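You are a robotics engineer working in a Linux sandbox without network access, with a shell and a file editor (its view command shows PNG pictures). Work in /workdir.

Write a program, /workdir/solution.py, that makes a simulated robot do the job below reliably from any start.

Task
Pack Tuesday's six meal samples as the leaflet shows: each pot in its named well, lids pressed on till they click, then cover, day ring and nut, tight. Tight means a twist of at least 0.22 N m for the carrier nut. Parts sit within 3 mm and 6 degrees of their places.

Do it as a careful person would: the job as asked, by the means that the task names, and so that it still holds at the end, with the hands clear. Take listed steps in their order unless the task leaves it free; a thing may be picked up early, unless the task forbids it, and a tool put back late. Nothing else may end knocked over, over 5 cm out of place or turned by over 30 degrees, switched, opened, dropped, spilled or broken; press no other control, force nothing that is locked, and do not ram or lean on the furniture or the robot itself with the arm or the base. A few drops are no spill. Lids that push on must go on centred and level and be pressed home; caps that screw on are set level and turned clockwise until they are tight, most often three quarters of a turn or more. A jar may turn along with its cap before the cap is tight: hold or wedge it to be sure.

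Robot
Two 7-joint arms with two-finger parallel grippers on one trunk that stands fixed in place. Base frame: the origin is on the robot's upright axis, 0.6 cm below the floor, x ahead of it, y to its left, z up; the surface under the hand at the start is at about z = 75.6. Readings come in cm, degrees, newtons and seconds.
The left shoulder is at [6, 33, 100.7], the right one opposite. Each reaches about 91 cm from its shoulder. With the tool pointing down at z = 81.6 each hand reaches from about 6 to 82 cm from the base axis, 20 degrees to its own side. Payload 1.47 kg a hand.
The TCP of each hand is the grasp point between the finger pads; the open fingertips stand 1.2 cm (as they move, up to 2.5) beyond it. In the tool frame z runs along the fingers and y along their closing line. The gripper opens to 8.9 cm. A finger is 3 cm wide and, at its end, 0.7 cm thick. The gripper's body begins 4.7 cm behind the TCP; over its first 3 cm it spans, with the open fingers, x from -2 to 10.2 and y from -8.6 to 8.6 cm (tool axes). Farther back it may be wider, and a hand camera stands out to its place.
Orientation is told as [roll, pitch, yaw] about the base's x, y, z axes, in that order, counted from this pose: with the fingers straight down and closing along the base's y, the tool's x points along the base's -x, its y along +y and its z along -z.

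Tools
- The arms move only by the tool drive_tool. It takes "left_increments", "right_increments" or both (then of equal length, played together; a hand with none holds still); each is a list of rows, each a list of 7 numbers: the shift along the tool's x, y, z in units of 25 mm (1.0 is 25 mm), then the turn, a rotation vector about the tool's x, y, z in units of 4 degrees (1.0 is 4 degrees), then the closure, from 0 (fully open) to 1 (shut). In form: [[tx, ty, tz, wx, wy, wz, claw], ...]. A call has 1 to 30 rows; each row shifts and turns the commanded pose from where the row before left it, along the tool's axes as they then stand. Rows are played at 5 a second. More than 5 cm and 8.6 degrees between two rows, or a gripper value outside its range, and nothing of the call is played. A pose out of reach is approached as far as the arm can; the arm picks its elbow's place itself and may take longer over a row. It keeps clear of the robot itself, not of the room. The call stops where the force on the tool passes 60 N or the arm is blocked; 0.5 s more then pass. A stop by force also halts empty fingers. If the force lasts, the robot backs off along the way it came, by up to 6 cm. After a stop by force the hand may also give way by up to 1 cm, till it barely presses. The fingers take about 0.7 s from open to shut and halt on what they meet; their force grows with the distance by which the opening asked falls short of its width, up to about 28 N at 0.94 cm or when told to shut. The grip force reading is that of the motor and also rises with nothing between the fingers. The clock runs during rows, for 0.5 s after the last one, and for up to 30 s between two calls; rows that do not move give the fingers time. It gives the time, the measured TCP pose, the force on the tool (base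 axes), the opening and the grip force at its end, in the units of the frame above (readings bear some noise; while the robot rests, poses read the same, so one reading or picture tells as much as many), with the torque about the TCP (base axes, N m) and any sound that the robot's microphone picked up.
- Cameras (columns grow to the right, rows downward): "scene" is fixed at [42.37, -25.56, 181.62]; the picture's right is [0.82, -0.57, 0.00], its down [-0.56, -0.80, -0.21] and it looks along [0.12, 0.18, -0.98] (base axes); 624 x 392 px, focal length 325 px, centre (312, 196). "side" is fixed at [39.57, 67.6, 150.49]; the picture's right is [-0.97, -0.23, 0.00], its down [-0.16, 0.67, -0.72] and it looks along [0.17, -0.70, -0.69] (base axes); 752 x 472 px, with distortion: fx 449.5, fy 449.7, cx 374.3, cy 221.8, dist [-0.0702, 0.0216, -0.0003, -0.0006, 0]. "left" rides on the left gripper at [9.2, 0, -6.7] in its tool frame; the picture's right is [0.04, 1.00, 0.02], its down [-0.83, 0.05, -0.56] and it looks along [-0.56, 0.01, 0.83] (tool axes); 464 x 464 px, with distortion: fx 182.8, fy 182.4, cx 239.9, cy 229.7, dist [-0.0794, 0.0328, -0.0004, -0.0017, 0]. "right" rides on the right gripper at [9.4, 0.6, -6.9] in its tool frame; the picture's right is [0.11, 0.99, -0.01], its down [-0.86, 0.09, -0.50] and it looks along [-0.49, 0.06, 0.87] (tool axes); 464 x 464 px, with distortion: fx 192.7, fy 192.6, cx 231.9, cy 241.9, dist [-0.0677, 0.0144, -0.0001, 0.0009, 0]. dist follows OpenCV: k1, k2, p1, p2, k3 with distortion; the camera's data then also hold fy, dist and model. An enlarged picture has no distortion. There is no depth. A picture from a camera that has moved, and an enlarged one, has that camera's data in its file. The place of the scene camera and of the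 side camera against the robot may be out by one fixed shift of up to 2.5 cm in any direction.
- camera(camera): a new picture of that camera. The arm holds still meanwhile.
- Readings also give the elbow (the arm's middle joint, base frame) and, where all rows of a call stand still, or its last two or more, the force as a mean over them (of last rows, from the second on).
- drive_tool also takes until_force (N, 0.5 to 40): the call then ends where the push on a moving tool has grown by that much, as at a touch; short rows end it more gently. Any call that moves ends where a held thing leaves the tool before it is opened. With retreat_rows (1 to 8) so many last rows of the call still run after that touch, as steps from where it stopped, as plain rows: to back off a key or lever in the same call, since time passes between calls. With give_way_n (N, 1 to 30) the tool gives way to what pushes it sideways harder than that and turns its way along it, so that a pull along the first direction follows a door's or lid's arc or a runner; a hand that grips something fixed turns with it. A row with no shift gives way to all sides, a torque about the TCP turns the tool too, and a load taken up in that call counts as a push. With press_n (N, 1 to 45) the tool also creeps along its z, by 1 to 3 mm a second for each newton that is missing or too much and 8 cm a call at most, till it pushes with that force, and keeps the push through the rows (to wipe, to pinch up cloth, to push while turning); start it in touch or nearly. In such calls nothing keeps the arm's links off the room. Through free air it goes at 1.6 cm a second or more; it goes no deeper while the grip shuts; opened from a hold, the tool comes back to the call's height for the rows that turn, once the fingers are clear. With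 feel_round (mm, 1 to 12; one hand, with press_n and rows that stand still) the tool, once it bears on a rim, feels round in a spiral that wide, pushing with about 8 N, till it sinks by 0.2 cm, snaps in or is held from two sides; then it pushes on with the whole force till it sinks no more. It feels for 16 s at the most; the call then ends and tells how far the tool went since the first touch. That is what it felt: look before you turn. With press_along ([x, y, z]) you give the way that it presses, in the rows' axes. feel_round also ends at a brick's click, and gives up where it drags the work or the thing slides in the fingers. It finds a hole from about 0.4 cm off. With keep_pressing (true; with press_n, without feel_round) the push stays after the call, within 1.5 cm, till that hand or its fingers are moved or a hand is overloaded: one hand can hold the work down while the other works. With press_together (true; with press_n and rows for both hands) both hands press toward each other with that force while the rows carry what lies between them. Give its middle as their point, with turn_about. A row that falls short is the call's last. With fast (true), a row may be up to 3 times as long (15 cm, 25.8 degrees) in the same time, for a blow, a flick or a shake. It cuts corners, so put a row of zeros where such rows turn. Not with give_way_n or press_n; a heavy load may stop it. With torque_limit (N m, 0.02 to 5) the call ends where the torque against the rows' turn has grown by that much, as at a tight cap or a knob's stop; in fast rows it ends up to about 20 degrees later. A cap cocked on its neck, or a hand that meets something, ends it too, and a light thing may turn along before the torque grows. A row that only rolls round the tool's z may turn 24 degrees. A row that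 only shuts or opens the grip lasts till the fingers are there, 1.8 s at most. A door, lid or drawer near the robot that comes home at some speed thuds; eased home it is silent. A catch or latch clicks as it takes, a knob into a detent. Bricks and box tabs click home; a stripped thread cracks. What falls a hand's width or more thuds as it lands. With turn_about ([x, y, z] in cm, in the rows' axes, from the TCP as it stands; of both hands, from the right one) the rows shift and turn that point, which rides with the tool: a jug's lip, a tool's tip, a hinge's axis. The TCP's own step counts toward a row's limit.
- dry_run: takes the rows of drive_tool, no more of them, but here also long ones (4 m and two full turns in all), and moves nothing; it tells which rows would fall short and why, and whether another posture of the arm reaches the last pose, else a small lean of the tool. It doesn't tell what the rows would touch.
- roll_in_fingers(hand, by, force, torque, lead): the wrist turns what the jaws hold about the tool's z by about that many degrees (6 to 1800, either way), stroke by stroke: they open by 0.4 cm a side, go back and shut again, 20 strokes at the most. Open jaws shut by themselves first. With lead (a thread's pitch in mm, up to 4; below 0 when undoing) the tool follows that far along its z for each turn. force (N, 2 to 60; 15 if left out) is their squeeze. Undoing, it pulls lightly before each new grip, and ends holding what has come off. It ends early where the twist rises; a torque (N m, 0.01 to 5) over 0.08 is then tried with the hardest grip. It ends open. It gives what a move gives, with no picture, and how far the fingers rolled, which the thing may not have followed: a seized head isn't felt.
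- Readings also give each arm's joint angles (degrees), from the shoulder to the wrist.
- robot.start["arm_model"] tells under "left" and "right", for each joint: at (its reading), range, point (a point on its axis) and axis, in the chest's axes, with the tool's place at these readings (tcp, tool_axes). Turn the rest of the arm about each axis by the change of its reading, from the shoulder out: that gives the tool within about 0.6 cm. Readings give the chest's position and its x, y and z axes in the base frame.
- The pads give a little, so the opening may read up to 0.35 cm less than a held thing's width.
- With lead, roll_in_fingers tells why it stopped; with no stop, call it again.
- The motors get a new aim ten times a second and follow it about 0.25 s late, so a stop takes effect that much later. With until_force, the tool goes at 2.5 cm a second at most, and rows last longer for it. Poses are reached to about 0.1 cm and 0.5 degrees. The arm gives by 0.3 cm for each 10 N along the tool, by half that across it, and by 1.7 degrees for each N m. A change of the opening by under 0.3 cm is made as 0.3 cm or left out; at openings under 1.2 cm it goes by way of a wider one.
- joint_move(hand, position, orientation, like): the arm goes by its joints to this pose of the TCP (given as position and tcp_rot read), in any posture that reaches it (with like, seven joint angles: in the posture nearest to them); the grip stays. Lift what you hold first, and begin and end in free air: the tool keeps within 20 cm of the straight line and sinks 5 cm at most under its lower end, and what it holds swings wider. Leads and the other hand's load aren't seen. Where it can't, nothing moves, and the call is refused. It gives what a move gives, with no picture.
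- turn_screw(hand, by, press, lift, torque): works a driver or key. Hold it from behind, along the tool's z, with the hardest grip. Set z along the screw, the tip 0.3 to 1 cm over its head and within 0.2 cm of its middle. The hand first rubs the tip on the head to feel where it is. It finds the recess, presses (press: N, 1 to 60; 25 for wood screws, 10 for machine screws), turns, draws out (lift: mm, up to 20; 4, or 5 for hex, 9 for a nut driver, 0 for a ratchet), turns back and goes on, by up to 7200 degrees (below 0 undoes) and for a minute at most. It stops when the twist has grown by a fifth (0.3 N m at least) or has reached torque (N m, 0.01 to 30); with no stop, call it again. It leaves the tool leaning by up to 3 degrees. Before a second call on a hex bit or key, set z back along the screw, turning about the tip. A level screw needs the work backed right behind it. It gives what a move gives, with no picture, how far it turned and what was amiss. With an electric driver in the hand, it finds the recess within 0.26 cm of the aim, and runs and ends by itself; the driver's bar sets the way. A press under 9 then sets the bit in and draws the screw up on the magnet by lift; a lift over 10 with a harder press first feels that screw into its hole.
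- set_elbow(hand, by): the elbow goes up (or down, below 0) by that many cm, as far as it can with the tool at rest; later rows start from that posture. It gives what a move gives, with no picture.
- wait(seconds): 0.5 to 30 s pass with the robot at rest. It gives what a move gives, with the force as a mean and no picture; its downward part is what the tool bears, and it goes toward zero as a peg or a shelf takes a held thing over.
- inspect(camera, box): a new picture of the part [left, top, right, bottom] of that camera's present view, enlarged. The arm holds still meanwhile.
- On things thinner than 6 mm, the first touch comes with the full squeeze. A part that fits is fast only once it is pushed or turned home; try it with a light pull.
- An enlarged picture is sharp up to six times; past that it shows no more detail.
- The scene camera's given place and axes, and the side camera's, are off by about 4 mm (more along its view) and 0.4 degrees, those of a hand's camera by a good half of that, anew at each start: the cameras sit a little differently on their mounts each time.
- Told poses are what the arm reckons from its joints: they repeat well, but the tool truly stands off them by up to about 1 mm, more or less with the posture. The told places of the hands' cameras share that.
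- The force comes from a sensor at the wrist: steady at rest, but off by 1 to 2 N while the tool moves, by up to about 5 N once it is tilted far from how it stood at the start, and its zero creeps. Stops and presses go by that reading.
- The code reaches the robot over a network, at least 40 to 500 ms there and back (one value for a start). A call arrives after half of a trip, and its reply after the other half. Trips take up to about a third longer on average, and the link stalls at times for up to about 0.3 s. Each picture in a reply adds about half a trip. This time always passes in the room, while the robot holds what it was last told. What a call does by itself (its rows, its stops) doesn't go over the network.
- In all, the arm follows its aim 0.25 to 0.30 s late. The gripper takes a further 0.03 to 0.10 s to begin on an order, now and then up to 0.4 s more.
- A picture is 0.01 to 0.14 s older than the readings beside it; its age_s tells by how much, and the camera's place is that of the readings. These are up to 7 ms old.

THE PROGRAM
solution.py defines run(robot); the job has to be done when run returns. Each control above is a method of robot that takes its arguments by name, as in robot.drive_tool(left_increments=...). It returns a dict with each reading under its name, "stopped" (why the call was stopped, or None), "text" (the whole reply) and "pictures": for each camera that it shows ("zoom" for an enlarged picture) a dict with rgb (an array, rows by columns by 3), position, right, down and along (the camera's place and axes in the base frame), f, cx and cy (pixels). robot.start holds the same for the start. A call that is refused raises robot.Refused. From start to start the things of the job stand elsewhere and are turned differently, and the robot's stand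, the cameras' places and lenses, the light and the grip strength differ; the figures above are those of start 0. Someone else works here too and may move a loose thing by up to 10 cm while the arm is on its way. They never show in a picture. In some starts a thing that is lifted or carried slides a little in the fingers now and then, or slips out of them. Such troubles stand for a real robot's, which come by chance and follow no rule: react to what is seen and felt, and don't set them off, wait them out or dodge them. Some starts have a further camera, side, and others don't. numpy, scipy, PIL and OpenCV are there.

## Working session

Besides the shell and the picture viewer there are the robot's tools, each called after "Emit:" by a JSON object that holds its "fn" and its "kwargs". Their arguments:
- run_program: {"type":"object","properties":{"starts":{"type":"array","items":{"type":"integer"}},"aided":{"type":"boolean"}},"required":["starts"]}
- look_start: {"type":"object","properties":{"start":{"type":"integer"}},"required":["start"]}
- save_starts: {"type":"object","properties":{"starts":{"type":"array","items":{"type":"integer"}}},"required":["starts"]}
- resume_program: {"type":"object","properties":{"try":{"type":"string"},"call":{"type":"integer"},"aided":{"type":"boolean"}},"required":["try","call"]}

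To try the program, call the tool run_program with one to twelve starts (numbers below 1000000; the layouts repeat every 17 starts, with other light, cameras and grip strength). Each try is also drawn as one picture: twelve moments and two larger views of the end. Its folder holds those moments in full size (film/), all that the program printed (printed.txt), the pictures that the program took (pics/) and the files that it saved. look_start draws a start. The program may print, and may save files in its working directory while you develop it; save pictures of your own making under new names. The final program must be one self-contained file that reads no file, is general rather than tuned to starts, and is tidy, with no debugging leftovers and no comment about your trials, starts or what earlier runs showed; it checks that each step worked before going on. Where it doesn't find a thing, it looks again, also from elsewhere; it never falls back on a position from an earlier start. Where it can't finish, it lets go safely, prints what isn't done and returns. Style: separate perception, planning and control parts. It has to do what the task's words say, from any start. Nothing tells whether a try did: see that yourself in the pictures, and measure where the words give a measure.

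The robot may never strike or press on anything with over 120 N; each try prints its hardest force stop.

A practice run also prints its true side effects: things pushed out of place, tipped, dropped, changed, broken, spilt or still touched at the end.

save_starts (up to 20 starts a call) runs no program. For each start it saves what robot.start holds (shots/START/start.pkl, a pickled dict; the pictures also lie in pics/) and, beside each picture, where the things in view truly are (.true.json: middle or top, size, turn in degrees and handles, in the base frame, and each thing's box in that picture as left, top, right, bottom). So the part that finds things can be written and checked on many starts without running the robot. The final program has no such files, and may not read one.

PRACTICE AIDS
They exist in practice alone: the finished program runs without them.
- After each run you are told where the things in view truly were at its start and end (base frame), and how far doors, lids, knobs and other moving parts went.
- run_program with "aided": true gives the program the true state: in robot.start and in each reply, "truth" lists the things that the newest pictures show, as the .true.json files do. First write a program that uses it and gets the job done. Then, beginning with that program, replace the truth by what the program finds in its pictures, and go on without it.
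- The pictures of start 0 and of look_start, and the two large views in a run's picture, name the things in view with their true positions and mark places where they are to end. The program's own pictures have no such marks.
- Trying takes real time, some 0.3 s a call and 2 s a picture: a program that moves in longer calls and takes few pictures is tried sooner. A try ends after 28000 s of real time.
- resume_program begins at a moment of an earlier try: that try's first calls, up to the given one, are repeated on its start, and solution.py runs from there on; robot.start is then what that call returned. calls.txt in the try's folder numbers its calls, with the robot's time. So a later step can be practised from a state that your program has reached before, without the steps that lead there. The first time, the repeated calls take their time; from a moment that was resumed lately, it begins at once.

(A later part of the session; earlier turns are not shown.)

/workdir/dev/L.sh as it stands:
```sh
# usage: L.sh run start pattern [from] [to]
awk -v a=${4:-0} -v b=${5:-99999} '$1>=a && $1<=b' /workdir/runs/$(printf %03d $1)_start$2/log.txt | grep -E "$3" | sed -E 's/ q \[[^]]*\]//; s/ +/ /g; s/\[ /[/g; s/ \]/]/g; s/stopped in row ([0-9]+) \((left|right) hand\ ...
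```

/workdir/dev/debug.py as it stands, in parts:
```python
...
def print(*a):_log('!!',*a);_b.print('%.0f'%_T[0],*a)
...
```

Emit:
{"fn": "run_program", "kwargs": {"starts": [0,2,6,8,14,15,16,19,23,25], "aided": true}}

```text
start 0: the program ran to its end; ended at 1175 s after 498 calls; force stops 0; side effects: none; picture: runs/016_start0/film.png
truly, at the start (base frame, cm): sample carrier middle [62.3, -3.1, 81.9], turned -98.0 degrees; soup sample pot middle [59.2, -29.2, 79.1], turned -14.0 degrees; stew sample pot middle [62.4, 28.2, 79.1], turned 115.0 degrees; peas sample pot middle [61.2, 21.2, 79.1], turned 69.0 degrees; mash sample pot middle [57.7, -19.3, 79.1], turned 122.0 degrees; carrots sample pot middle [59.5, 13.5, 79.1], turned 99.0 degrees; berries sample pot middle [59.6, -36.0, 79.1], turned -124.0 degrees; carrier cover middle [74.6, 16.6, 77.0], turned 121.0 degrees; tuesday ring middle [66.3, -29.8, 76.7], turned -25.0 degrees; sample lid middle [52.7, 16.2, 76.9], turned -68.0 degrees; sample lid middle [51.9, 33.0, 76.9], turned -55.0 degrees; sample lid middle [54.1, 24.0, 76.9], turned -26.0 degrees; sample lid middle [47.2, -37.1, 76.9], turned -76.0 degrees; sample lid middle [48.4, -20.2, 76.9], turned -153.0 degrees; sample lid middle [48.8, -29.7, 76.9], turned -55.0 degrees; carrier nut middle [77.0, -22.6, 77.0], turned -87.0 degrees
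truly, at the end (base frame, cm): sample carrier middle [61.6, -3.3, 81.9], turned -105.0 degrees; soup sample pot middle [63.3, 3.8, 79.8], turned 11.0 degrees; stew sample pot middle [68.5, -1.5, 79.8], turned 79.0 degrees; peas sample pot middle [66.7, -8.4, 79.8], turned 136.0 degrees; mash sample pot middle [59.6, -10.3, 79.8], turned 140.0 degrees; carrots sample pot middle [54.4, -5.2, 79.8], turned 80.0 degrees; berries sample pot middle [56.3, 1.7, 79.8], turned -84.0 degrees; carrier cover middle [61.5, -3.3, 84.3], turned 125.0 degrees; tuesday ring middle [61.5, -3.2, 85.9], turned -12.0 degrees; sample lid middle [68.5, -1.5, 82.4], turned -20.0 degrees; sample lid middle [54.4, -5.2, 82.4], turned -109.0 degrees; sample lid middle [63.3, 3.8, 82.4], turned -85.0 degrees; sample lid middle [59.6, -10.3, 82.4], turned 55.0 degrees; sample lid middle [66.7, -8.4, 82.4], turned 105.0 degrees; sample lid middle [56.3, 1.7, 82.4], turned 86.0 degrees; carrier nut middle [61.6, -3.3, 87.4], turned -117.0 degrees
170 soup: the soup isn't where it was
628 cover: the cover slipped out of the left hand
1055 nut: the carrier isn't where it was
1175 All is packed and the nut is tight.

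start 2: the program ran to its end; ended at 811 s after 412 calls; force stops 0; side effects: none; picture: runs/016_start2/film.png
truly, at the start (base frame, cm): sample carrier middle [46.7, 13.0, 81.5], turned -84.0 degrees; soup sample pot middle [48.5, 37.5, 78.8], turned -133.0 degrees; stew sample pot middle [50.1, 29.4, 78.8], turned -177.0 degrees; peas sample pot middle [48.9, -5.0, 78.8], turned -18.0 degrees; mash sample pot middle [49.5, -20.7, 78.8], turned 52.0 degrees; carrots sample pot middle [47.3, -12.8, 78.8], turned 156.0 degrees; berries sample pot middle [49.3, 47.4, 78.8], turned -23.0 degrees; carrier cover middle [59.7, 35.2, 77.0], turned 96.0 degrees; tuesday ring middle [57.7, -12.2, 76.7], turned -157.0 degrees; sample lid middle [39.7, 31.9, 76.9], turned -86.0 degrees; sample lid middle [41.3, 45.5, 76.9], turned 152.0 degrees; sample lid middle [39.3, 38.8, 76.9], turned 86.0 degrees; sample lid middle [41.1, -21.3, 76.9], turned 88.0 degrees; sample lid middle [40.5, -3.9, 76.9], turned 38.0 degrees; sample lid middle [39.9, -13.8, 76.9], turned -179.0 degrees; carrier nut middle [61.0, -6.2, 77.0], turned 141.0 degrees
truly, at the end (base frame, cm): sample carrier middle [52.7, 14.3, 81.5], turned -84.0 degrees; soup sample pot middle [52.1, 21.0, 79.5], turned -98.0 degrees; stew sample pot middle [58.3, 18.3, 79.5], turned 172.0 degrees; peas sample pot middle [59.0, 11.5, 79.5], turned -33.0 degrees; mash sample pot middle [53.5, 7.6, 79.5], turned 94.0 degrees; carrots sample pot middle [47.2, 10.4, 79.5], turned -174.0 degrees; berries sample pot middle [46.6, 17.0, 79.5], turned -82.0 degrees; carrier cover middle [52.7, 14.3, 83.7], turned 72.0 degrees; tuesday ring middle [52.7, 14.3, 85.2], turned -122.0 degrees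; sample lid middle [47.2, 10.4, 82.1], turned 10.0 degrees; sample lid middle [46.6, 17.0, 82.0], turned 110.0 degrees; sample lid middle [53.5, 7.6, 82.0], turned -76.0 degrees; sample lid middle [58.3, 18.3, 82.0], turned 99.0 degrees; sample lid middle [59.0, 11.5, 82.0], turned -7.0 degrees; sample lid middle [52.1, 21.0, 82.0], turned 180.0 degrees; carrier nut middle [52.7, 14.3, 86.7], turned 38.0 degrees
102 peas: the carrier isn't where it was
811 All is packed and the nut is tight.

start 6: the program ran to its end; ended at 796 s after 395 calls; force stops 0; side effects: none; picture: runs/016_start6/film.png
truly, at the start (base frame, cm): sample carrier middle [55.7, 1.1, 81.4], turned -93.0 degrees; soup sample pot middle [52.5, 36.6, 78.5], turned -12.0 degrees; stew sample pot middle [52.3, -14.2, 78.5], turned 152.0 degrees; peas sample pot middle [51.1, 27.0, 78.5], turned -106.0 degrees; mash sample pot middle [49.5, -34.0, 78.5], turned 177.0 degrees; carrots sample pot middle [51.4, 17.5, 78.5], turned 15.0 degrees; berries sample pot middle [50.4, -26.0, 78.5], turned -63.0 degrees; carrier cover middle [66.0, 25.6, 76.5], turned 108.0 degrees; tuesday ring middle [59.1, -25.0, 76.1], turned -69.0 degrees; sample lid middle [43.4, 20.3, 76.3], turned -48.0 degrees; sample lid middle [43.4, 35.1, 76.3], turned -146.0 degrees; sample lid middle [42.6, 27.8, 76.3], turned -100.0 degrees; sample lid middle [40.4, -32.9, 76.3], turned -127.0 degrees; sample lid middle [44.3, -14.8, 76.3], turned 152.0 degrees; sample lid middle [40.9, -22.6, 76.3], turned -34.0 degrees; carrier nut middle [66.5, -21.4, 76.5], turned -81.0 degrees
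truly, at the end (base frame, cm): sample carrier middle [55.6, 1.1, 81.4], turned -93.0 degrees; soup sample pot middle [55.9, 8.5, 79.2], turned -65.0 degrees; stew sample pot middle [62.1, 4.4, 79.2], turned -178.0 degrees; peas sample pot middle [61.8, -2.8, 79.2], turned -129.0 degrees; mash sample pot middle [55.0, -6.3, 79.2], turned -136.0 degrees; carrots sample pot middle [48.9, -2.2, 79.2], turned 5.0 degrees; berries sample pot middle [49.4, 5.3, 79.2], turned -21.0 degrees; carrier cover middle [55.6, 1.0, 83.8], turned 72.0 degrees; tuesday ring middle [55.5, 1.2, 85.4], turned -45.0 degrees; sample lid middle [62.1, 4.4, 81.9], turned -54.0 degrees; sample lid middle [48.9, -2.2, 81.9], turned 142.0 degrees; sample lid middle [49.4, 5.3, 81.9], turned -100.0 degrees; sample lid middle [55.0, -6.3, 81.9], turned 5.0 degrees; sample lid middle [61.8, -2.8, 81.9], turned 145.0 degrees; sample lid middle [55.9, 8.5, 81.9], turned -22.0 degrees; carrier nut middle [55.6, 1.1, 87.9], turned -78.0 degrees
544 nut: the nut stops 1.0 cm above its seat
626 nut: the carrier isn't where it was
702 nut: the carrier isn't where it was
776 nut: the carrier isn't where it was
796 Not done: nut

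start 8: the program ran to its end; ended at 1106 s after 489 calls; force stops 0; side effects: none; picture: runs/016_start8/film.png
truly, at the start (base frame, cm): sample carrier middle [54.3, 4.3, 80.9], turned 4.0 degrees; soup sample pot middle [48.5, 36.3, 78.1], turned 146.0 degrees; stew sample pot middle [48.6, -27.8, 78.1], turned -5.0 degrees; peas sample pot middle [50.8, -20.0, 78.1], turned 119.0 degrees; mash sample pot middle [50.7, 19.4, 78.1], turned 12.0 degrees; carrots sample pot middle [47.9, 27.9, 78.1], turned 118.0 degrees; berries sample pot middle [50.0, -11.6, 78.1], turned -7.0 degrees; carrier cover middle [60.7, 29.4, 76.1], turned -103.0 degrees; tuesday ring middle [57.8, -22.1, 75.8], turned -158.0 degrees; sample lid middle [39.4, 20.1, 76.0], turned 4.0 degrees; sample lid middle [38.6, 39.6, 76.0], turned 154.0 degrees; sample lid middle [38.8, 30.5, 76.0], turned -27.0 degrees; sample lid middle [38.4, -29.7, 76.0], turned -89.0 degrees; sample lid middle [40.6, -10.4, 76.0], turned 130.0 degrees; sample lid middle [38.1, -21.7, 76.0], turned 58.0 degrees; carrier nut middle [64.8, -19.0, 76.1], turned -82.0 degrees
truly, at the end (base frame, cm): sample carrier middle [54.1, 4.3, 80.9], turned 2.0 degrees; soup sample pot middle [46.8, 4.2, 78.9], turned 110.0 degrees; stew sample pot middle [50.3, 10.5, 78.9], turned 37.0 degrees; peas sample pot middle [57.4, 10.8, 78.9], turned 124.0 degrees; mash sample pot middle [61.3, 4.5, 78.9], turned 33.0 degrees; carrots sample pot middle [57.8, -1.8, 78.9], turned 66.0 degrees; berries sample pot middle [50.6, -2.1, 78.9], turned -14.0 degrees; carrier cover middle [54.1, 4.3, 83.3], turned -128.0 degrees; tuesday ring middle [54.0, 4.4, 84.9], turned -130.0 degrees; sample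 lid middle [50.6, -2.1, 81.5], turned 32.0 degrees; sample lid middle [57.8, -1.8, 81.5], turned 65.0 degrees; sample lid middle [57.4, 10.8, 81.5], turned -64.0 degrees; sample lid middle [61.3, 4.5, 81.5], turned -116.0 degrees; sample lid middle [46.8, 4.2, 81.5], turned 116.0 degrees; sample lid middle [50.3, 10.5, 81.5], turned 68.0 degrees; carrier nut middle [54.1, 4.3, 86.5], turned 34.0 degrees
838 nut: the carrier isn't where it was
900 nut: the carrier isn't where it was
977 nut: the carrier isn't where it was
1106 All is packed and the nut is tight.

start 14: the program ran to its end; ended at 868 s after 398 calls; force stops 0; side effects: none; picture: runs/016_start14/film.png
truly, at the start (base frame, cm): sample carrier middle [54.8, 1.8, 82.0], turned -87.0 degrees; soup sample pot middle [47.8, 37.3, 79.3], turned -144.0 degrees; stew sample pot middle [52.3, 19.8, 79.3], turned -120.0 degrees; peas sample pot middle [56.3, -30.3, 79.3], turned -153.0 degrees; mash sample pot middle [49.5, 26.9, 79.3], turned 24.0 degrees; carrots sample pot middle [56.1, -15.0, 79.3], turned 67.0 degrees; berries sample pot middle [54.2, -23.1, 79.3], turned 9.0 degrees; carrier cover middle [63.2, 28.1, 77.3], turned 154.0 degrees; tuesday ring middle [63.7, -24.6, 77.0], turned 68.0 degrees; sample lid middle [41.7, 19.5, 77.2], turned -3.0 degrees; sample lid middle [40.4, 37.3, 77.2], turned -159.0 degrees; sample lid middle [40.8, 27.6, 77.2], turned -164.0 degrees; sample lid middle [49.0, -32.5, 77.2], turned 111.0 degrees; sample lid middle [47.2, -14.9, 77.2], turned -167.0 degrees; sample lid middle [46.3, -25.0, 77.2], turned 16.0 degrees; carrier nut middle [73.2, -20.8, 77.3], turned -95.0 degrees
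truly, at the end (base frame, cm): sample carrier middle [54.8, 1.8, 82.0], turned -87.0 degrees; soup sample pot middle [54.3, 8.8, 80.0], turned -103.0 degrees; stew sample pot middle [60.7, 5.5, 80.0], turned -128.0 degrees; peas sample pot middle [61.0, -1.4, 80.0], turned -140.0 degrees; mash sample pot middle [55.0, -5.3, 80.0], turned -19.0 degrees; carrots sample pot middle [48.9, -2.1, 80.0], turned 37.0 degrees; berries sample pot middle [48.4, 5.1, 80.0], turned 62.0 degrees; carrier cover middle [54.7, 1.8, 84.4], turned 107.0 degrees; tuesday ring middle [54.7, 1.8, 85.9], turned 92.0 degrees; sample lid middle [48.9, -2.1, 82.6], turned -33.0 degrees; sample lid middle [55.0, -5.3, 82.6], turned 87.0 degrees; sample lid middle [54.3, 8.8, 82.6], turned 172.0 degrees; sample lid middle [60.7, 5.5, 82.6], turned 141.0 degrees; sample lid middle [61.0, -1.4, 82.6], turned 146.0 degrees; sample lid middle [48.4, 5.1, 82.6], turned 70.0 degrees; carrier nut middle [73.2, -20.8, 77.3], turned -95.0 degrees
106 peas: the peas slipped out of the right hand
238 berries: the berries isn't where it was
661 nut: no hand can bring the nut to its place
717 nut: no hand can bring the nut to its place
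777 nut: no hand can bring the nut to its place
838 nut: no hand can bring the nut to its place
868 Not done: nut

start 15: the program ran to its end; ended at 892 s after 435 calls; force stops 0; side effects: none; picture: runs/016_start15/film.png
truly, at the start (base frame, cm): sample carrier middle [66.0, 10.1, 80.4], turned -106.0 degrees; soup sample pot middle [62.9, -17.3, 77.9], turned 99.0 degrees; stew sample pot middle [57.4, 34.2, 77.9], turned -174.0 degrees; peas sample pot middle [61.4, 39.7, 77.9], turned 133.0 degrees; mash sample pot middle [56.3, 27.8, 77.9], turned -176.0 degrees; carrots sample pot middle [65.0, -25.0, 77.9], turned -15.0 degrees; berries sample pot middle [59.5, -10.3, 77.9], turned -122.0 degrees; carrier cover middle [70.3, 32.6, 76.2], turned -7.0 degrees; tuesday ring middle [69.8, -15.1, 75.9], turned 112.0 degrees; sample lid middle [49.7, 27.2, 76.0], turned 146.0 degrees; sample lid middle [49.8, 42.4, 76.0], turned 76.0 degrees; sample lid middle [50.3, 35.3, 76.0], turned -158.0 degrees; sample lid middle [56.7, -25.4, 76.0], turned 116.0 degrees; sample lid middle [51.3, -11.9, 76.0], turned 107.0 degrees; sample lid middle [55.5, -18.7, 76.0], turned 75.0 degrees; carrier nut middle [74.8, -10.0, 76.2], turned 177.0 degrees
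truly, at the end (base frame, cm): sample carrier middle [66.0, 10.1, 80.4], turned -106.0 degrees; soup sample pot middle [67.6, 16.2, 78.6], turned -147.0 degrees; stew sample pot middle [72.1, 11.6, 78.6], turned 150.0 degrees; peas sample pot middle [70.3, 5.5, 78.6], turned -178.0 degrees; mash sample pot middle [64.1, 3.9, 78.6], turned 119.0 degrees; carrots sample pot middle [59.7, 8.6, 78.6], turned -70.0 degrees; berries sample pot middle [61.4, 14.7, 78.6], turned -115.0 degrees; carrier cover middle [66.0, 10.1, 82.5], turned -29.0 degrees; tuesday ring middle [65.9, 10.0, 83.9], turned 173.0 degrees; sample lid middle [67.6, 16.2, 80.9], turned -94.0 degrees; sample lid middle [64.1, 3.9, 80.9], turned -66.0 degrees; sample lid middle [72.1, 11.6, 80.9], turned 77.0 degrees; sample lid middle [61.4, 14.7, 80.9], turned 40.0 degrees; sample lid middle [59.7, 8.6, 80.9], turned -163.0 degrees; sample lid middle [70.3, 5.5, 80.9], turned 3.0 degrees; carrier nut middle [66.0, 10.1, 85.3], turned 40.0 degrees
459 lid on the carrots: the lid isn't where it was
892 All is packed and the nut is tight.

start 16: the program ran to its end; ended at 720 s after 353 calls; force stops 0; side effects: none; picture: runs/016_start16/film.png
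truly, at the start (base frame, cm): sample carrier middle [47.3, 10.3, 81.6], turned -97.0 degrees; soup sample pot middle [45.6, -5.5, 78.8], turned 171.0 degrees; stew sample pot middle [42.4, 34.9, 78.8], turned -102.0 degrees; peas sample pot middle [41.7, -22.1, 78.8], turned -15.0 degrees; mash sample pot middle [44.7, 26.1, 78.8], turned -77.0 degrees; carrots sample pot middle [41.3, 45.6, 78.8], turned -173.0 degrees; berries sample pot middle [42.9, -12.9, 78.8], turned -18.0 degrees; carrier cover middle [56.6, -21.4, 76.8], turned -147.0 degrees; tuesday ring middle [55.1, 34.3, 76.5], turned -6.0 degrees; sample lid middle [32.3, -22.1, 76.7], turned -28.0 degrees; sample lid middle [35.2, -7.3, 76.7], turned 76.0 degrees; sample lid middle [34.4, -15.4, 76.7], turned -2.0 degrees; sample lid middle [36.3, 26.6, 76.7], turned -8.0 degrees; sample lid middle [34.0, 43.7, 76.7], turned 93.0 degrees; sample lid middle [33.1, 34.1, 76.7], turned -86.0 degrees; carrier nut middle [61.1, 41.0, 76.8], turned 2.0 degrees
truly, at the end (base frame, cm): sample carrier middle [47.3, 10.3, 81.5], turned -97.0 degrees; soup sample pot middle [48.1, 17.5, 79.5], turned 164.0 degrees; stew sample pot middle [53.9, 13.2, 79.5], turned -125.0 degrees; peas sample pot middle [53.0, 6.0, 79.5], turned 4.0 degrees; mash sample pot middle [46.5, 3.1, 79.5], turned -125.0 degrees; carrots sample pot middle [40.7, 7.6, 79.5], turned 133.0 degrees; berries sample pot middle [41.7, 14.7, 79.5], turned 6.0 degrees; carrier cover middle [47.3, 10.4, 83.9], turned -111.0 degrees; tuesday ring middle [47.3, 10.4, 85.5], turned -36.0 degrees; sample lid middle [46.5, 3.1, 82.1], turned 9.0 degrees; sample lid middle [53.0, 6.0, 82.1], turned 117.0 degrees; sample lid middle [41.7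, 14.6, 82.2], turned 10.0 degrees; sample lid middle [53.9, 13.2, 82.1], turned 10.0 degrees; sample lid middle [40.7, 7.6, 82.1], turned 45.0 degrees; sample lid middle [48.1, 17.5, 82.1], turned -111.0 degrees; carrier nut middle [47.3, 10.3, 87.0], turned 31.0 degrees
720 All is packed and the nut is tight.

start 19: the program ran to its end; ended at 786 s after 412 calls; force stops 0; side effects: none; picture: runs/016_start19/film.png
truly, at the start (base frame, cm): sample carrier middle [46.7, 13.0, 81.5], turned -84.0 degrees; soup sample pot middle [48.5, 37.5, 78.8], turned -133.0 degrees; stew sample pot middle [50.1, 29.4, 78.8], turned -177.0 degrees; peas sample pot middle [48.9, -5.0, 78.8], turned -18.0 degrees; mash sample pot middle [49.5, -20.7, 78.8], turned 52.0 degrees; carrots sample pot middle [47.3, -12.8, 78.8], turned 156.0 degrees; berries sample pot middle [49.3, 47.4, 78.8], turned -23.0 degrees; carrier cover middle [59.7, 35.2, 77.0], turned 96.0 degrees; tuesday ring middle [57.7, -12.2, 76.7], turned -157.0 degrees; sample lid middle [39.7, 31.9, 76.9], turned -86.0 degrees; sample lid middle [41.3, 45.5, 76.9], turned 152.0 degrees; sample lid middle [39.3, 38.8, 76.9], turned 86.0 degrees; sample lid middle [41.1, -21.3, 76.9], turned 88.0 degrees; sample lid middle [40.5, -3.9, 76.9], turned 38.0 degrees; sample lid middle [39.9, -13.8, 76.9], turned -179.0 degrees; carrier nut middle [61.0, -6.2, 77.0], turned 141.0 degrees
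truly, at the end (base frame, cm): sample carrier middle [46.7, 13.1, 81.5], turned -84.0 degrees; soup sample pot middle [45.9, 19.7, 79.5], turned -97.0 degrees; stew sample pot middle [52.0, 17.1, 79.5], turned 171.0 degrees; peas sample pot middle [52.7, 10.3, 79.5], turned -18.0 degrees; mash sample pot middle [47.3, 6.4, 79.5], turned 95.0 degrees; carrots sample pot middle [41.0, 9.0, 79.5], turned -174.0 degrees; berries sample pot middle [40.3, 15.7, 79.5], turned -82.0 degrees; carrier cover middle [46.6, 13.0, 83.7], turned 60.0 degrees; tuesday ring middle [46.6, 13.1, 85.2], turned -121.0 degrees; sample lid middle [41.0, 9.0, 82.0], turned 11.0 degrees; sample lid middle [52.0, 17.1, 82.0], turned 170.0 degrees; sample lid middle [47.3, 6.4, 82.0], turned -74.0 degrees; sample lid middle [40.3, 15.7, 82.0], turned 40.0 degrees; sample lid middle [52.7, 10.3, 82.0], turned -4.0 degrees; sample lid middle [45.9, 19.7, 82.0], turned -160.0 degrees; carrier nut middle [46.7, 13.1, 86.7], turned 32.0 degrees
786 All is packed and the nut is tight.

start 23: the program ran to its end; ended at 1013 s after 474 calls; force stops 0; side effects: none; picture: runs/016_start23/film.png
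truly, at the start (base frame, cm): sample carrier middle [55.7, 1.1, 81.4], turned -93.0 degrees; soup sample pot middle [52.5, 36.6, 78.5], turned -12.0 degrees; stew sample pot middle [52.3, -14.2, 78.5], turned 152.0 degrees; peas sample pot middle [51.1, 27.0, 78.5], turned -106.0 degrees; mash sample pot middle [49.5, -34.0, 78.5], turned 177.0 degrees; carrots sample pot middle [51.4, 17.5, 78.5], turned 15.0 degrees; berries sample pot middle [50.4, -26.0, 78.5], turned -63.0 degrees; carrier cover middle [66.0, 25.6, 76.5], turned 108.0 degrees; tuesday ring middle [59.1, -25.0, 76.1], turned -69.0 degrees; sample lid middle [43.4, 20.3, 76.3], turned -48.0 degrees; sample lid middle [43.4, 35.1, 76.3], turned -146.0 degrees; sample lid middle [42.6, 27.8, 76.3], turned -100.0 degrees; sample lid middle [40.4, -32.9, 76.3], turned -127.0 degrees; sample lid middle [44.3, -14.8, 76.3], turned 152.0 degrees; sample lid middle [40.9, -22.6, 76.3], turned -34.0 degrees; carrier nut middle [66.5, -21.4, 76.5], turned -81.0 degrees
truly, at the end (base frame, cm): sample carrier middle [55.6, 1.1, 81.4], turned -93.0 degrees; soup sample pot middle [55.9, 8.4, 79.2], turned -71.0 degrees; stew sample pot middle [62.2, 4.3, 79.2], turned 179.0 degrees; peas sample pot middle [61.7, -3.0, 79.2], turned -131.0 degrees; mash sample pot middle [55.2, -6.4, 79.2], turned -134.0 degrees; carrots sample pot middle [48.9, -2.3, 79.2], turned 9.0 degrees; berries sample pot middle [49.3, 5.1, 79.2], turned -21.0 degrees; carrier cover middle [55.6, 1.0, 83.8], turned 84.0 degrees; tuesday ring middle [55.5, 1.0, 85.4], turned -47.0 degrees; sample lid middle [62.2, 4.3, 81.9], turned -54.0 degrees; sample lid middle [49.3, 5.1, 81.9], turned 119.0 degrees; sample lid middle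 [48.9, -2.3, 81.9], turned -166.0 degrees; sample lid middle [55.2, -6.4, 81.9], turned 45.0 degrees; sample lid middle [61.7, -3.0, 81.9], turned 134.0 degrees; sample lid middle [55.9, 8.4, 81.9], turned -47.0 degrees; carrier nut middle [55.6, 1.1, 87.0], turned 94.0 degrees
126 stew: the stew slipped out of the left hand
539 lid on the mash: the lid doesn't sit in the fingers as it did
598 lid on the mash: the lid isn't where it was
1013 All is packed and the nut is tight.

start 25: the program ran to its end; ended at 982 s after 499 calls; force stops 0; side effects: none; picture: runs/016_start25/film.png
truly, at the start (base frame, cm): sample carrier middle [54.3, 4.3, 80.9], turned 4.0 degrees; soup sample pot middle [48.5, 36.3, 78.1], turned 146.0 degrees; stew sample pot middle [48.6, -27.8, 78.1], turned -5.0 degrees; peas sample pot middle [50.8, -20.0, 78.1], turned 119.0 degrees; mash sample pot middle [50.7, 19.4, 78.1], turned 12.0 degrees; carrots sample pot middle [47.9, 27.9, 78.1], turned 118.0 degrees; berries sample pot middle [50.0, -11.6, 78.1], turned -7.0 degrees; carrier cover middle [60.7, 29.4, 76.1], turned -103.0 degrees; tuesday ring middle [57.8, -22.1, 75.8], turned -158.0 degrees; sample lid middle [39.4, 20.1, 76.0], turned 4.0 degrees; sample lid middle [38.6, 39.6, 76.0], turned 154.0 degrees; sample lid middle [38.8, 30.5, 76.0], turned -27.0 degrees; sample lid middle [38.4, -29.7, 76.0], turned -89.0 degrees; sample lid middle [40.6, -10.4, 76.0], turned 130.0 degrees; sample lid middle [38.1, -21.7, 76.0], turned 58.0 degrees; carrier nut middle [64.8, -19.0, 76.1], turned -82.0 degrees
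truly, at the end (base frame, cm): sample carrier middle [53.8, 4.3, 80.9], turned -91.0 degrees; soup sample pot middle [54.1, 11.7, 78.9], turned 15.0 degrees; stew sample pot middle [60.3, 7.9, 78.9], turned -71.0 degrees; peas sample pot middle [60.1, 0.6, 78.9], turned 28.0 degrees; mash sample pot middle [53.8, -2.9, 78.9], turned -22.0 degrees; carrots sample pot middle [47.5, 0.7, 78.9], turned -19.0 degrees; berries sample pot middle [47.5, 8.0, 78.9], turned -100.0 degrees; carrier cover middle [53.7, 4.4, 83.3], turned 139.0 degrees; tuesday ring middle [53.8, 4.4, 84.9], turned 137.0 degrees; sample lid middle [47.5, 8.0, 81.5], turned -52.0 degrees; sample lid middle [47.5, 0.7, 81.5], turned -22.0 degrees; sample lid middle [60.1, 0.6, 81.5], turned -151.0 degrees; sample lid middle [53.8, -2.9, 81.5], turned -51.0 degrees; sample lid middle [60.3, 7.9, 81.5], turned -36.0 degrees; sample lid middle [54.1, 11.7, 81.5], turned 41.0 degrees; carrier nut middle [53.8, 4.3, 86.5], turned -84.0 degrees
117 stew: the stew isn't where it was
853 nut: the carrier isn't where it was
982 All is packed and the nut is tight.
```

```bash
cd /workdir; cat > dev/nut.py <<'E'
import re,sys,glob
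for f in sorted(glob.glob(f'/workdir/runs/{sys.argv[1]}/log.txt')):
    o=[]
    for l in open(f):
        m=re.search(r'F \[([^]]*)\] Tz (\S+)',l)
        if 'roll<twist' in l:o.append(m[2].replace('0.','.'))
        elif 'roll<screw' in l:
            if float(re.search(r' w (\S+)',l)[1])<3.9:o.append('STOP@'+l.split()[0] if 'stopped' in l else 's')
        elif '!!' in l and 'nut' in l:o.append('!!')
        if 'heard' in l and o:o.append(l[l.index('heard'):].strip())
    print(f.split('/')[-2],' '.join(o).replace('s ','s'))
E
python dev/nut.py '016_*'; W=130 bash dev/L.sh 16 25 'tighten|screw|sight_nut|push_down' 300 999 | grep -v set_fingers | head -50
```

```text
016_start0 sssssssssssssSTOP@431 .1 .11 .22 .28 .23 .27 .37 !! STOP@484 .46 !!
016_start14 !! !! !! !! !!
016_start15 ssssssssssssssssSTOP@413 .17 .12 .19 .19 .2 .27 .32 .32 .38 !!
016_start16 sssssssssSTOP@332 heard: pop stopped in row 16 (left hand): the torque grew by the amount asked; the commanded pose isnow the measured one .05 .16 .17 .2 .03 .32 .31 .45 heard: snap !!
016_start19 sssssssssssssssssssSTOP@390 .13 .16 .19 .15 .07 .22 .22 .3 .36 !!
016_start2 sssssssssssssssssSTOP@389 .07 .1 .15 .11 .14 .21 .22 heard: pop .26 .3 .35 heard: snap !!
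016_start23 ssssssssssssSTOP@455 .2 .24 .12 .14 .21 .36 !!
016_start25 sssssssssssSTOP@399 .16 .24 .3 .34 .27 .12 .2 .32 .21 .2 .32 .21 .17 .15 .11 .14 .14 .11 .07 .11 !! STOP@466 .18 .35 .19 .23 .25 .17 .26 .23 .2 .15 .15 .13 .15 .16 .1 .17 .26 .16 .08 .27 !!
016_start6 !! !! !! !! !!
016_start8 sssssssssssSTOP@365 .19 .26 .31 .24 .11 .33 .31 .39 !! !! !! STOP@475 .43 !!
341 624 l travel<tighten_nut [51.58 9.56 93.5] F [-0.2 0.3 -0.5] Tz 0.01 w 4.76
342 625 l travel<tighten_nut [54.07 4.17 92.55] F [0. 0.3 -0.5] Tz 0.02 w 4.76
343 632 r travel<tighten_nut [41.88 -25. 94.08] F [-0.1 0.5 -0.1] Tz -0.03 w 0.0
344 636 r travel<tighten_nut [47.77 -8.25 90.17] F [0. 0.6 -0.3] Tz -0.03 w 0.0
345 636 ASM track_carrier<sight_nut [-0.1 0.07 0.01 0.11] sup 0.62 453 [53.73 4.36 75.92] 3.6
345 636 FIT sight_nut nut [-0.14 0.04 0.13 0. -0. -0.] sup 0.88 116 [53.79 4.29 86.36]
346 640 r feel<tighten_nut [49.47 -3.96 86.14] F [0. 0.6 -0.4] Tz -0.04 w 0.0
347 642 r feel<tighten_nut [49.52 -3.98 85.1] F [0. 1. 0.3] Tz -0.06 w 0.0 TOUCH 6
348 643 r shift<push_down [49.49 -4.01 85.07] F [0.1 0.8 8.9] Tz -0.04 w 0.0
349 644 r shift<push_down [49.5 -4.01 85.06] F [-1.5 -0.3 15.2] Tz -0.03 w 0.0
350 644 ASM track_carrier<sight_nut [-0. 0. 0. -0.01] sup 0.74 455 [53.73 4.36 75.92] 3.6
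350 644 FIT sight_nut nut [-0.02 -0.01 -0.03 0. -0. 0.] sup 0.88 116 [53.77 4.28 86.33]
351 647 l travel<tighten_nut [53.75 4.25 92.37] F [0.1 0. -0.1] Tz 0.02 w 4.76
352 648 l feel<tighten_nut [53.73 4.24 91.06] F [0. 0.2 0.1] Tz 0.02 w 4.76
353 650 l feel<tighten_nut [53.75 4.31 89.38] F [0. 0.3 0.1] Tz 0.03 w 4.76
355 656 l roll<screw [53.74 4.28 89.34] F [2.2 -1.9 0.1] Tz 0.0 w 3.25
357 664 l roll<screw [53.84 4.29 89.31] F [-0.2 0. 0.] Tz 0.02 w 4.67
359 671 l roll<screw [53.88 4.48 89.22] F [-0.4 3.4 -0.2] Tz 0.02 w 3.35
361 677 l roll<screw [53.86 4.38 89.29] F [-0.2 0.1 -0.3] Tz 0.03 w 4.76
363 684 l roll<screw [53.86 4.31 89.14] F [0.7 0.3 -0.2] Tz 0.01 w 3.35
365 691 l roll<screw [53.86 4.35 89.13] F [-0.3 0.1 -0.2] Tz 0.02 w 4.76
367 698 l roll<screw [53.85 4.42 89.06] F [0.9 0.8 -0.5] Tz 0.01 w 3.28
369 704 l roll<screw [53.9 4.37 89.08] F [-0.3 0. -0.1] Tz 0.03 w 4.67
371 711 l roll<screw [53.85 4.4 89.04] F [-1.6 2.6 0.8] Tz 0.02 w 3.35
373 718 l roll<screw [53.82 4.45 88.96] F [0. -0.1 -0.5] Tz 0.02 w 4.76
375 725 l roll<screw [53.86 4.36 88.96] F [1.1 0.8 -0.3] Tz 0.0 w 3.35
377 732 l roll<screw [53.87 4.46 88.92] F [-0.4 0.4 -0.6] Tz 0.02 w 4.76
379 739 l roll<screw [53.83 4.36 88.84] F [-1.3 -1.5 -0.4] Tz 0.01 w 3.28
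381 745 l roll<screw [53.87 4.38 88.9] F [-0.3 0.2 -0.4] Tz 0.02 w 4.67
383 752 l roll<screw [53.85 4.42 88.82] F [-2.8 1.7 0.1] Tz 0.04 w 3.35
385 759 l roll<screw [53.89 4.43 88.84] F [-0.5 0.1 -0.4] Tz 0.03 w 4.76
387 766 l roll<screw [53.84 4.44 88.73] F [0.8 0.3 -0.2] Tz 0.01 w 3.35
389 772 l roll<screw [53.85 4.4 88.79] F [-0.3 -0.1 -0.6] Tz 0.03 w 4.76
391 779 l roll<screw [53.86 4.46 88.63] F [1.1 -0.4 -0.4] Tz 0.02 w 3.25
393 786 l roll<screw [53.89 4.45 88.64] F [-0.3 0.3 -0.9] Tz 0.03 w 4.67
395 793 l roll<screw [53.83 4.44 88.61] F [1.2 -0.2 -0.5] Tz 0.04 w 3.35
397 800 l roll<screw [53.91 4.43 88.61] F [0.1 -0.2 -0.4] Tz 0.02 w 4.76
399 807 l roll<screw [53.86 4.47 88.58] F [-1. 0.7 -0.7] Tz -0.1 w 3.35 stopped in row 24 (left hand): the torque grew by the amou
401 813 l roll<screw [53.8 4.42 88.65] F [-0.5 0. -0.2] Tz 0.02 w 4.76
424 837 l shift<tighten_nut [53.85 4.49 92.08] F [-0.3 0.4 -0.8] Tz 0.01 w 4.76
425 838 l travel<tighten_nut [54.02 4.2 92.66] F [-0.1 -0.1 -0.4] Tz 0.02 w 4.76
426 840 r shift<tighten_nut [49.5 -4.01 88.07] F [0.1 0.6 -0.3] Tz -0.02 w 0.0
427 841 r shift<tighten_nut [47.44 -8.25 93.29] F [0.1 0.6 -0.2] Tz -0.03 w 0.0
430 853 ASM track_carrier<sight_nut [-0.12 0.11 -0. -0.11] sup 0.31 441 [53.61 4.47 75.92] 3.5
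452 904 l travel<tighten_nut [50.28 11.9 94.18] F [-0.4 0.1 -0.4] Tz 0.02 w 4.67
453 905 l travel<tighten_nut [53.75 4.27 92.94] F [-0.2 0.3 -0.7] Tz 0.01 w 4.67
454 912 r travel<tighten_nut [45.46 -24.31 93.63] F [0.2 0.5 -0.2] Tz 0.0 w 0.0
455 916 r travel<tighten_nut [52.56 -9.73 90.03] F [0.4 0.6 0.] Tz 0.02 w 0.0
456 916 ASM track_carrier<sight_nut [0.13 0.23 0.01 -1.09] sup 0.52 483 [53.73 4.56 75.92] 24.0
456 916 FIT sight_nut nut [-0.04 -0.12 -0.78 0. -0. 0.] sup 0.84 116 [53.75 4.38 85.55]
```

```bash
cd /workdir && bash dev/L.sh 16 16 '.' 331 346; bash dev/L.sh 16 2 'heard' 300; grep -c heard runs/016_*/log.txt; grep -h -o "heard: [a-z, ]*" runs/016_*/log.txt | sort | uniq -c
```

```text
331 673 l set_fingers<screw [47.35 10.28 89.06] F [-2.6 -0.5 0.5] Tz 0.0 w 3.28
332 678 l roll<screw [47.33 10.29 89.02] F [-2. 0.1 0.8] Tz -0.05 w 3.28 heard: pop stopped in row 16 (left hand): the torque grew by the amount asked; the commanded pose
333 679 l set_fingers<screw [47.33 10.3 89.03] F [-0.1 0. 0.1] Tz 0.0 w 4.68
334 683 l roll<screw [47.27 10.35 89.04] F [0. 0.4 -0.1] Tz 0.01 w 4.68
335 684 l set_fingers<twist [47.33 10.27 89.04] F [0.6 0.7 0.2] Tz 0.01 w 3.23
336 685 l roll<twist [47.33 10.27 89.04] F [0. 0.2 0.] Tz 0.05 w 3.23
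337 686 l roll<twist [47.33 10.27 89.04] F [0.3 0.5 0.] Tz 0.16 w 3.23
338 687 l roll<twist [47.33 10.27 89.04] F [0.1 0. -0.1] Tz 0.17 w 3.23
339 688 l roll<twist [47.33 10.27 89.04] F [-0.1 -0.1 0.2] Tz 0.2 w 3.23
340 689 l roll<twist [47.33 10.27 89.04] F [-0.5 -0.4 0.6] Tz 0.03 w 3.23
341 690 l roll<twist [47.33 10.27 89.04] F [0.2 -0.6 0.3] Tz 0.32 w 3.23
342 691 l roll<twist [47.33 10.27 89.04] F [-0.3 0.2 0.2] Tz 0.31 w 3.23
343 692 l roll<twist [47.32 10.27 89.04] F [-0.2 0.3 0.3] Tz 0.45 w 3.23
344 693 l set_fingers<screw [47.32 10.27 89.04] F [-0.2 0.2 0.2] Tz 0.0 w 4.63
345 695 l shift<tighten_nut [47.32 10.28 92.52] F [0. -0.2 0.] Tz 0.01 w 4.63
346 697 l travel<tighten_nut [47.36 10.37 93.23] F [0. 0. 0.] Tz 0.01 w 4.63
399 780 l roll<twist [52.68 14.24 88.65] F [0.8 0.3 1.] Tz 0.22 w 3.08 heard: pop
406 789 r shift<tighten_nut [53.42 5.23 88.56] F [0.5 -0.1 0.6] Tz 0.06 w 0.0 heard: snap
runs/016_start0/log.txt:6
runs/016_start14/log.txt:6
runs/016_start15/log.txt:6
runs/016_start16/log.txt:8
runs/016_start19/log.txt:6
runs/016_start2/log.txt:8
runs/016_start23/log.txt:6
runs/016_start25/log.txt:6
runs/016_start6/log.txt:6
runs/016_start8/log.txt:6
      1 heard: pop
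      1 heard: pop stopped in row 
     56 heard: snap
      6 heard: snap stopped in row 
```

View /workdir/runs/016_start16/film.png

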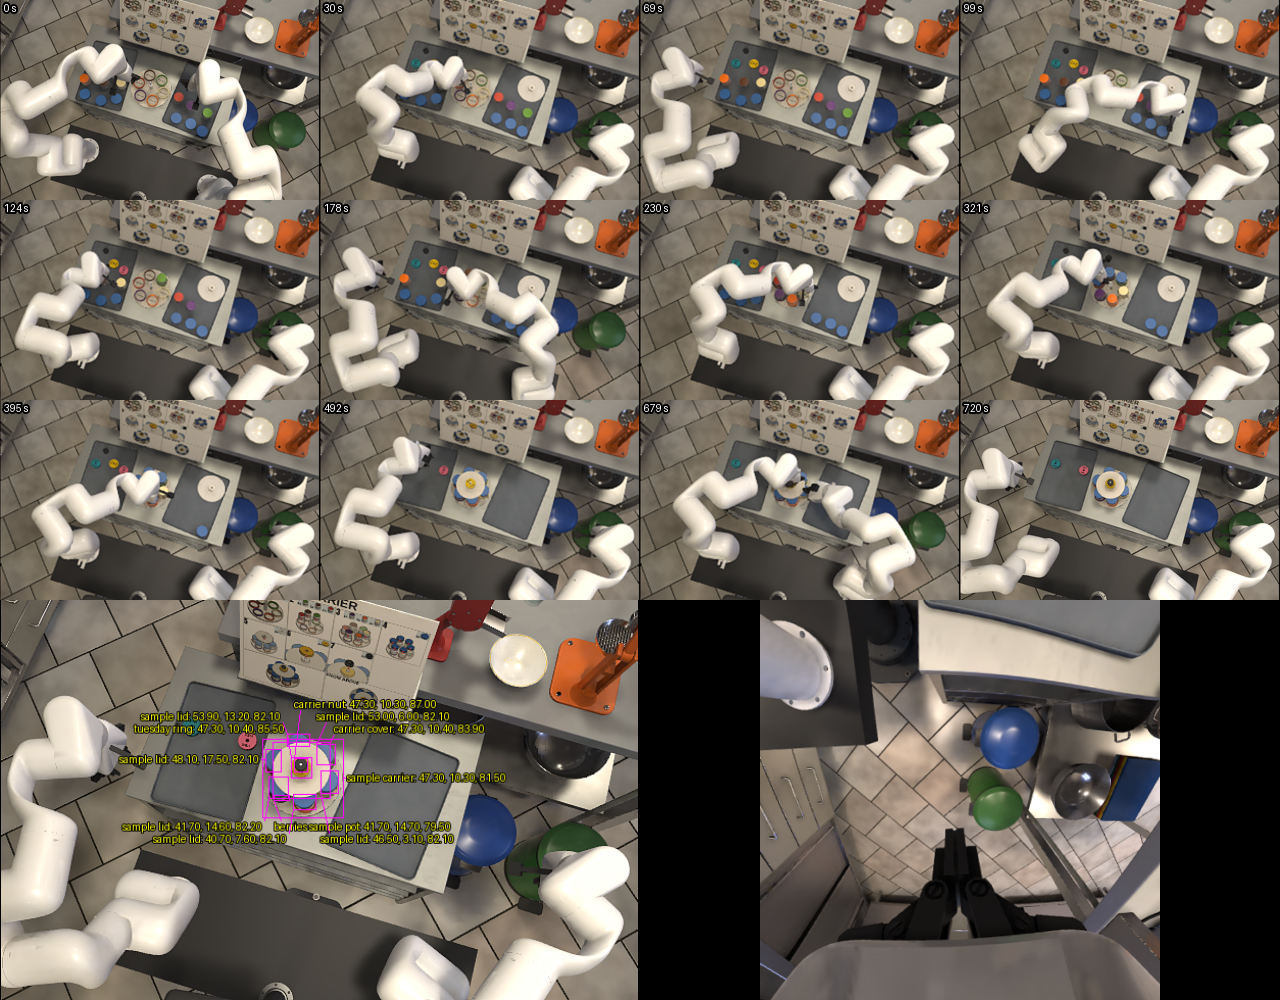

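```bash
cd /workdir && bash dev/L.sh 16 16 'heard' 333; n=$(grep -m1 "STEP nut" runs/016_start6/log.txt | awk '{print $1}'); W=140 bash dev/L.sh 16 6 'FIT|ASM|lower|PLAN|!!' $((n+1)) ; echo; W=140 bash dev/L.sh 16 8 'FIT|ASM|!!' 365
```

```text
347 699 r shift<tighten_nut [46.1 0.98 88.59] F [-0.4 1.8 0.8] Tz -0.07 w 0.0 heard: snap
275 518 FIT pick nut [-0.01 0.03 -0.04 0. 0. 0.] sup 0.95 117 [66.52 -21.34 75.5]
281 529 FIT check_grasp nut [-0.14 0.03 0.17 0. 0.23 -0.] sup 0.92 117 [55.69 1.14 89.73]
281 529 ASM track_carrier<insert [0.03 -0.03 -0. -0.06] sup 0.68 324 [55.56 1.19 76.26] 26.5
282 530 r feel<lower [55.09 1.48 91.79] F [0. -0.3 -0.3] Tz 0.01 w 3.44
283 532 r feel<lower [55.08 1.59 91.13] F [-0.5 -0.2 0.6] Tz 0.02 w 3.44 TOUCH 7
285 534 FIT check_grasp nut [0.01 0.01 0.02 -0.23 -0.17 0.12] sup 0.94 117 [55.59 1.24 90.18]
285 534 ASM track_carrier<insert [0.01 -0. -0. -0.01] sup 0.66 333 [55.58 1.18 76.26] 26.5
286 535 r feel<lower [55.11 1.51 91.79] F [-0.1 -0.1 -0.7] Tz 0.0 w 3.44
287 537 r feel<lower [55.16 1.63 91.16] F [-0.2 -0.1 0.] Tz 0.0 w 3.44 TOUCH 8
289 539 FIT check_grasp nut [-0. -0. -0.05 0.03 -0.08 -0.02] sup 0.92 117 [55.5 1.24 90.21]
289 539 ASM track_carrier<insert [-0.01 0.01 -0.01 0.04] sup 0.68 337 [55.57 1.19 76.26] 26.5
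290 540 r feel<lower [55.2 1.52 91.82] F [-0.1 -0.3 -0.3] Tz 0.01 w 3.44
291 542 r feel<lower [55.08 1.57 91.16] F [0. -0.3 0.1] Tz 0.0 w 3.44 TOUCH 7
292 544 !! nut: the nut stops 1.0 cm above its seat
294 547 FIT check_grasp nut [0.12 0. -0.08 0.1 0.02 -0.05] sup 0.97 117 [39.8 3.96 77.98]
295 549 r feel<lower [39.54 4.09 79.57] F [0. -0.2 -0.3] Tz 0.0 w 3.44
296 551 r feel<lower [39.58 4.11 78.33] F [-0.4 -0.8 2.9] Tz 0.01 w 3.44
301 557 ASM find_assembly<survey [-0.02 0. -0. -0.63] sup 0.80 534 [55.55 1.2 76.26] 25.9
318 588 PLAN nut left cost 0.0 tilt 0 spins 71 69 [40.04 3.92 74.97] [55.55 1.2 86.74] True
320 594 FIT pick nut [-0.07 -0.02 -0. -0. 0. 0.] sup 0.86 116 [39.97 3.9 74.97]
326 604 FIT check_grasp nut [-0.07 -0.02 0.03 0.06 0.04 -0.] sup 0.92 115 [55.71 1.23 89.6]
326 604 ASM track_carrier<insert [-0.03 -0.02 0. 1.47] sup 0.53 356 [55.52 1.18 76.26] 27.4
327 605 l feel<lower [55.46 1.19 91.35] F [-0.7 -0.4 -0.7] Tz 0.01 w 3.4
328 608 l feel<lower [55.63 1.16 89.82] F [3.4 -1. -0.3] Tz -0.01 w 3.4 TOUCH 9
331 610 ASM track_carrier<check_seat [-0.03 -0.08 0.02 -0.7] sup 0.51 359 [55.49 1.1 76.26] 26.7
331 610 FIT check_seat nut [0.25 0.1 0.09 -0. 0. 0.] sup 0.90 116 [55.74 1.2 86.83]
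331 610 FIT check_seat nut [0.16 0.05 0.19 -0.42 0.99 -0.] sup 0.92 117 [55.64 1.15 86.93]
335 626 ASM track_carrier<sight_nut [-0.06 0.14 0.01 0.07] sup 0.42 478 [55.43 1.24 76.26] 26.7
335 626 !! nut: the carrier isn't where it was
339 642 ASM find_assembly<survey [-0.05 -0.03 0.01 0.15] sup 0.67 584 [55.45 1.07 76.26] 26.8
363 702 ASM track_carrier<sight_nut [-0.05 0.16 0.01 -0.02] sup 0.43 474 [55.39 1.23 76.26] 26.8
363 702 !! nut: the carrier isn't where it was
367 718 ASM find_assembly<survey [-0.02 0.02 0.01 0.45] sup 0.66 572 [55.43 1.09 76.26] 27.3
391 776 ASM track_carrier<sight_nut [-0.01 0.13 0.01 -0.44] sup 0.45 481 [55.42 1.22 76.26] 26.8
391 776 !! nut: the carrier isn't where it was
395 796 !! Not done: nut

384 838 ASM track_carrier<sight_nut [0.01 -0.01 0.01 -2.46] sup 0.50 438 [54.07 4.33 75.95] 1.4
384 838 !! nut: the carrier isn't where it was
386 843 ASM find_assembly<survey [-0.21 0.14 0. -2.26] sup 0.60 598 [53.86 4.48 75.95] 1.6
409 900 ASM track_carrier<sight_nut [0.23 -0.16 0. -0.19] sup 0.49 508 [54.09 4.32 75.95] 1.4
409 900 !! nut: the carrier isn't where it was
413 917 ASM find_assembly<survey [0.04 0. 0. 0.26] sup 0.62 542 [53.9 4.49 75.95] 1.8
437 977 ASM track_carrier<sight_nut [0.16 -0.17 0. -0.52] sup 0.47 505 [54.06 4.32 75.95] 1.3
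437 977 !! nut: the carrier isn't where it was
441 994 ASM find_assembly<survey [0.03 -0.04 0. -0.13] sup 0.62 581 [53.93 4.45 75.95] 1.7
465 1055 ASM track_carrier<sight_nut [0.13 -0.13 0. -0.31] sup 0.50 483 [54.06 4.33 75.95] 1.4
465 1055 FIT sight_nut nut [0.04 -0.01 -0.84 -0. -0. -0.] sup 0.85 116 [54.17 4.3 85.59]
470 1063 ASM track_carrier<sight_nut [0. -0.01 0.01 -0.04] sup 0.66 454 [54.06 4.32 75.95] 1.4
470 1063 FIT sight_nut nut [-0.01 -0.01 -0.02 -0. -0. 0.] sup 0.86 116 [54.15 4.28 85.57]
487 1097 ASM track_carrier<sight_nut [-0.02 0.06 0. 1.08] sup 0.67 447 [54.04 4.38 75.95] 2.4
487 1097 FIT sight_nut nut [-0. 0.02 -0. -0. -0. 0.] sup 0.84 116 [54.13 4.36 85.57]
489 1106 !! All is packed and the nut is tight.
```

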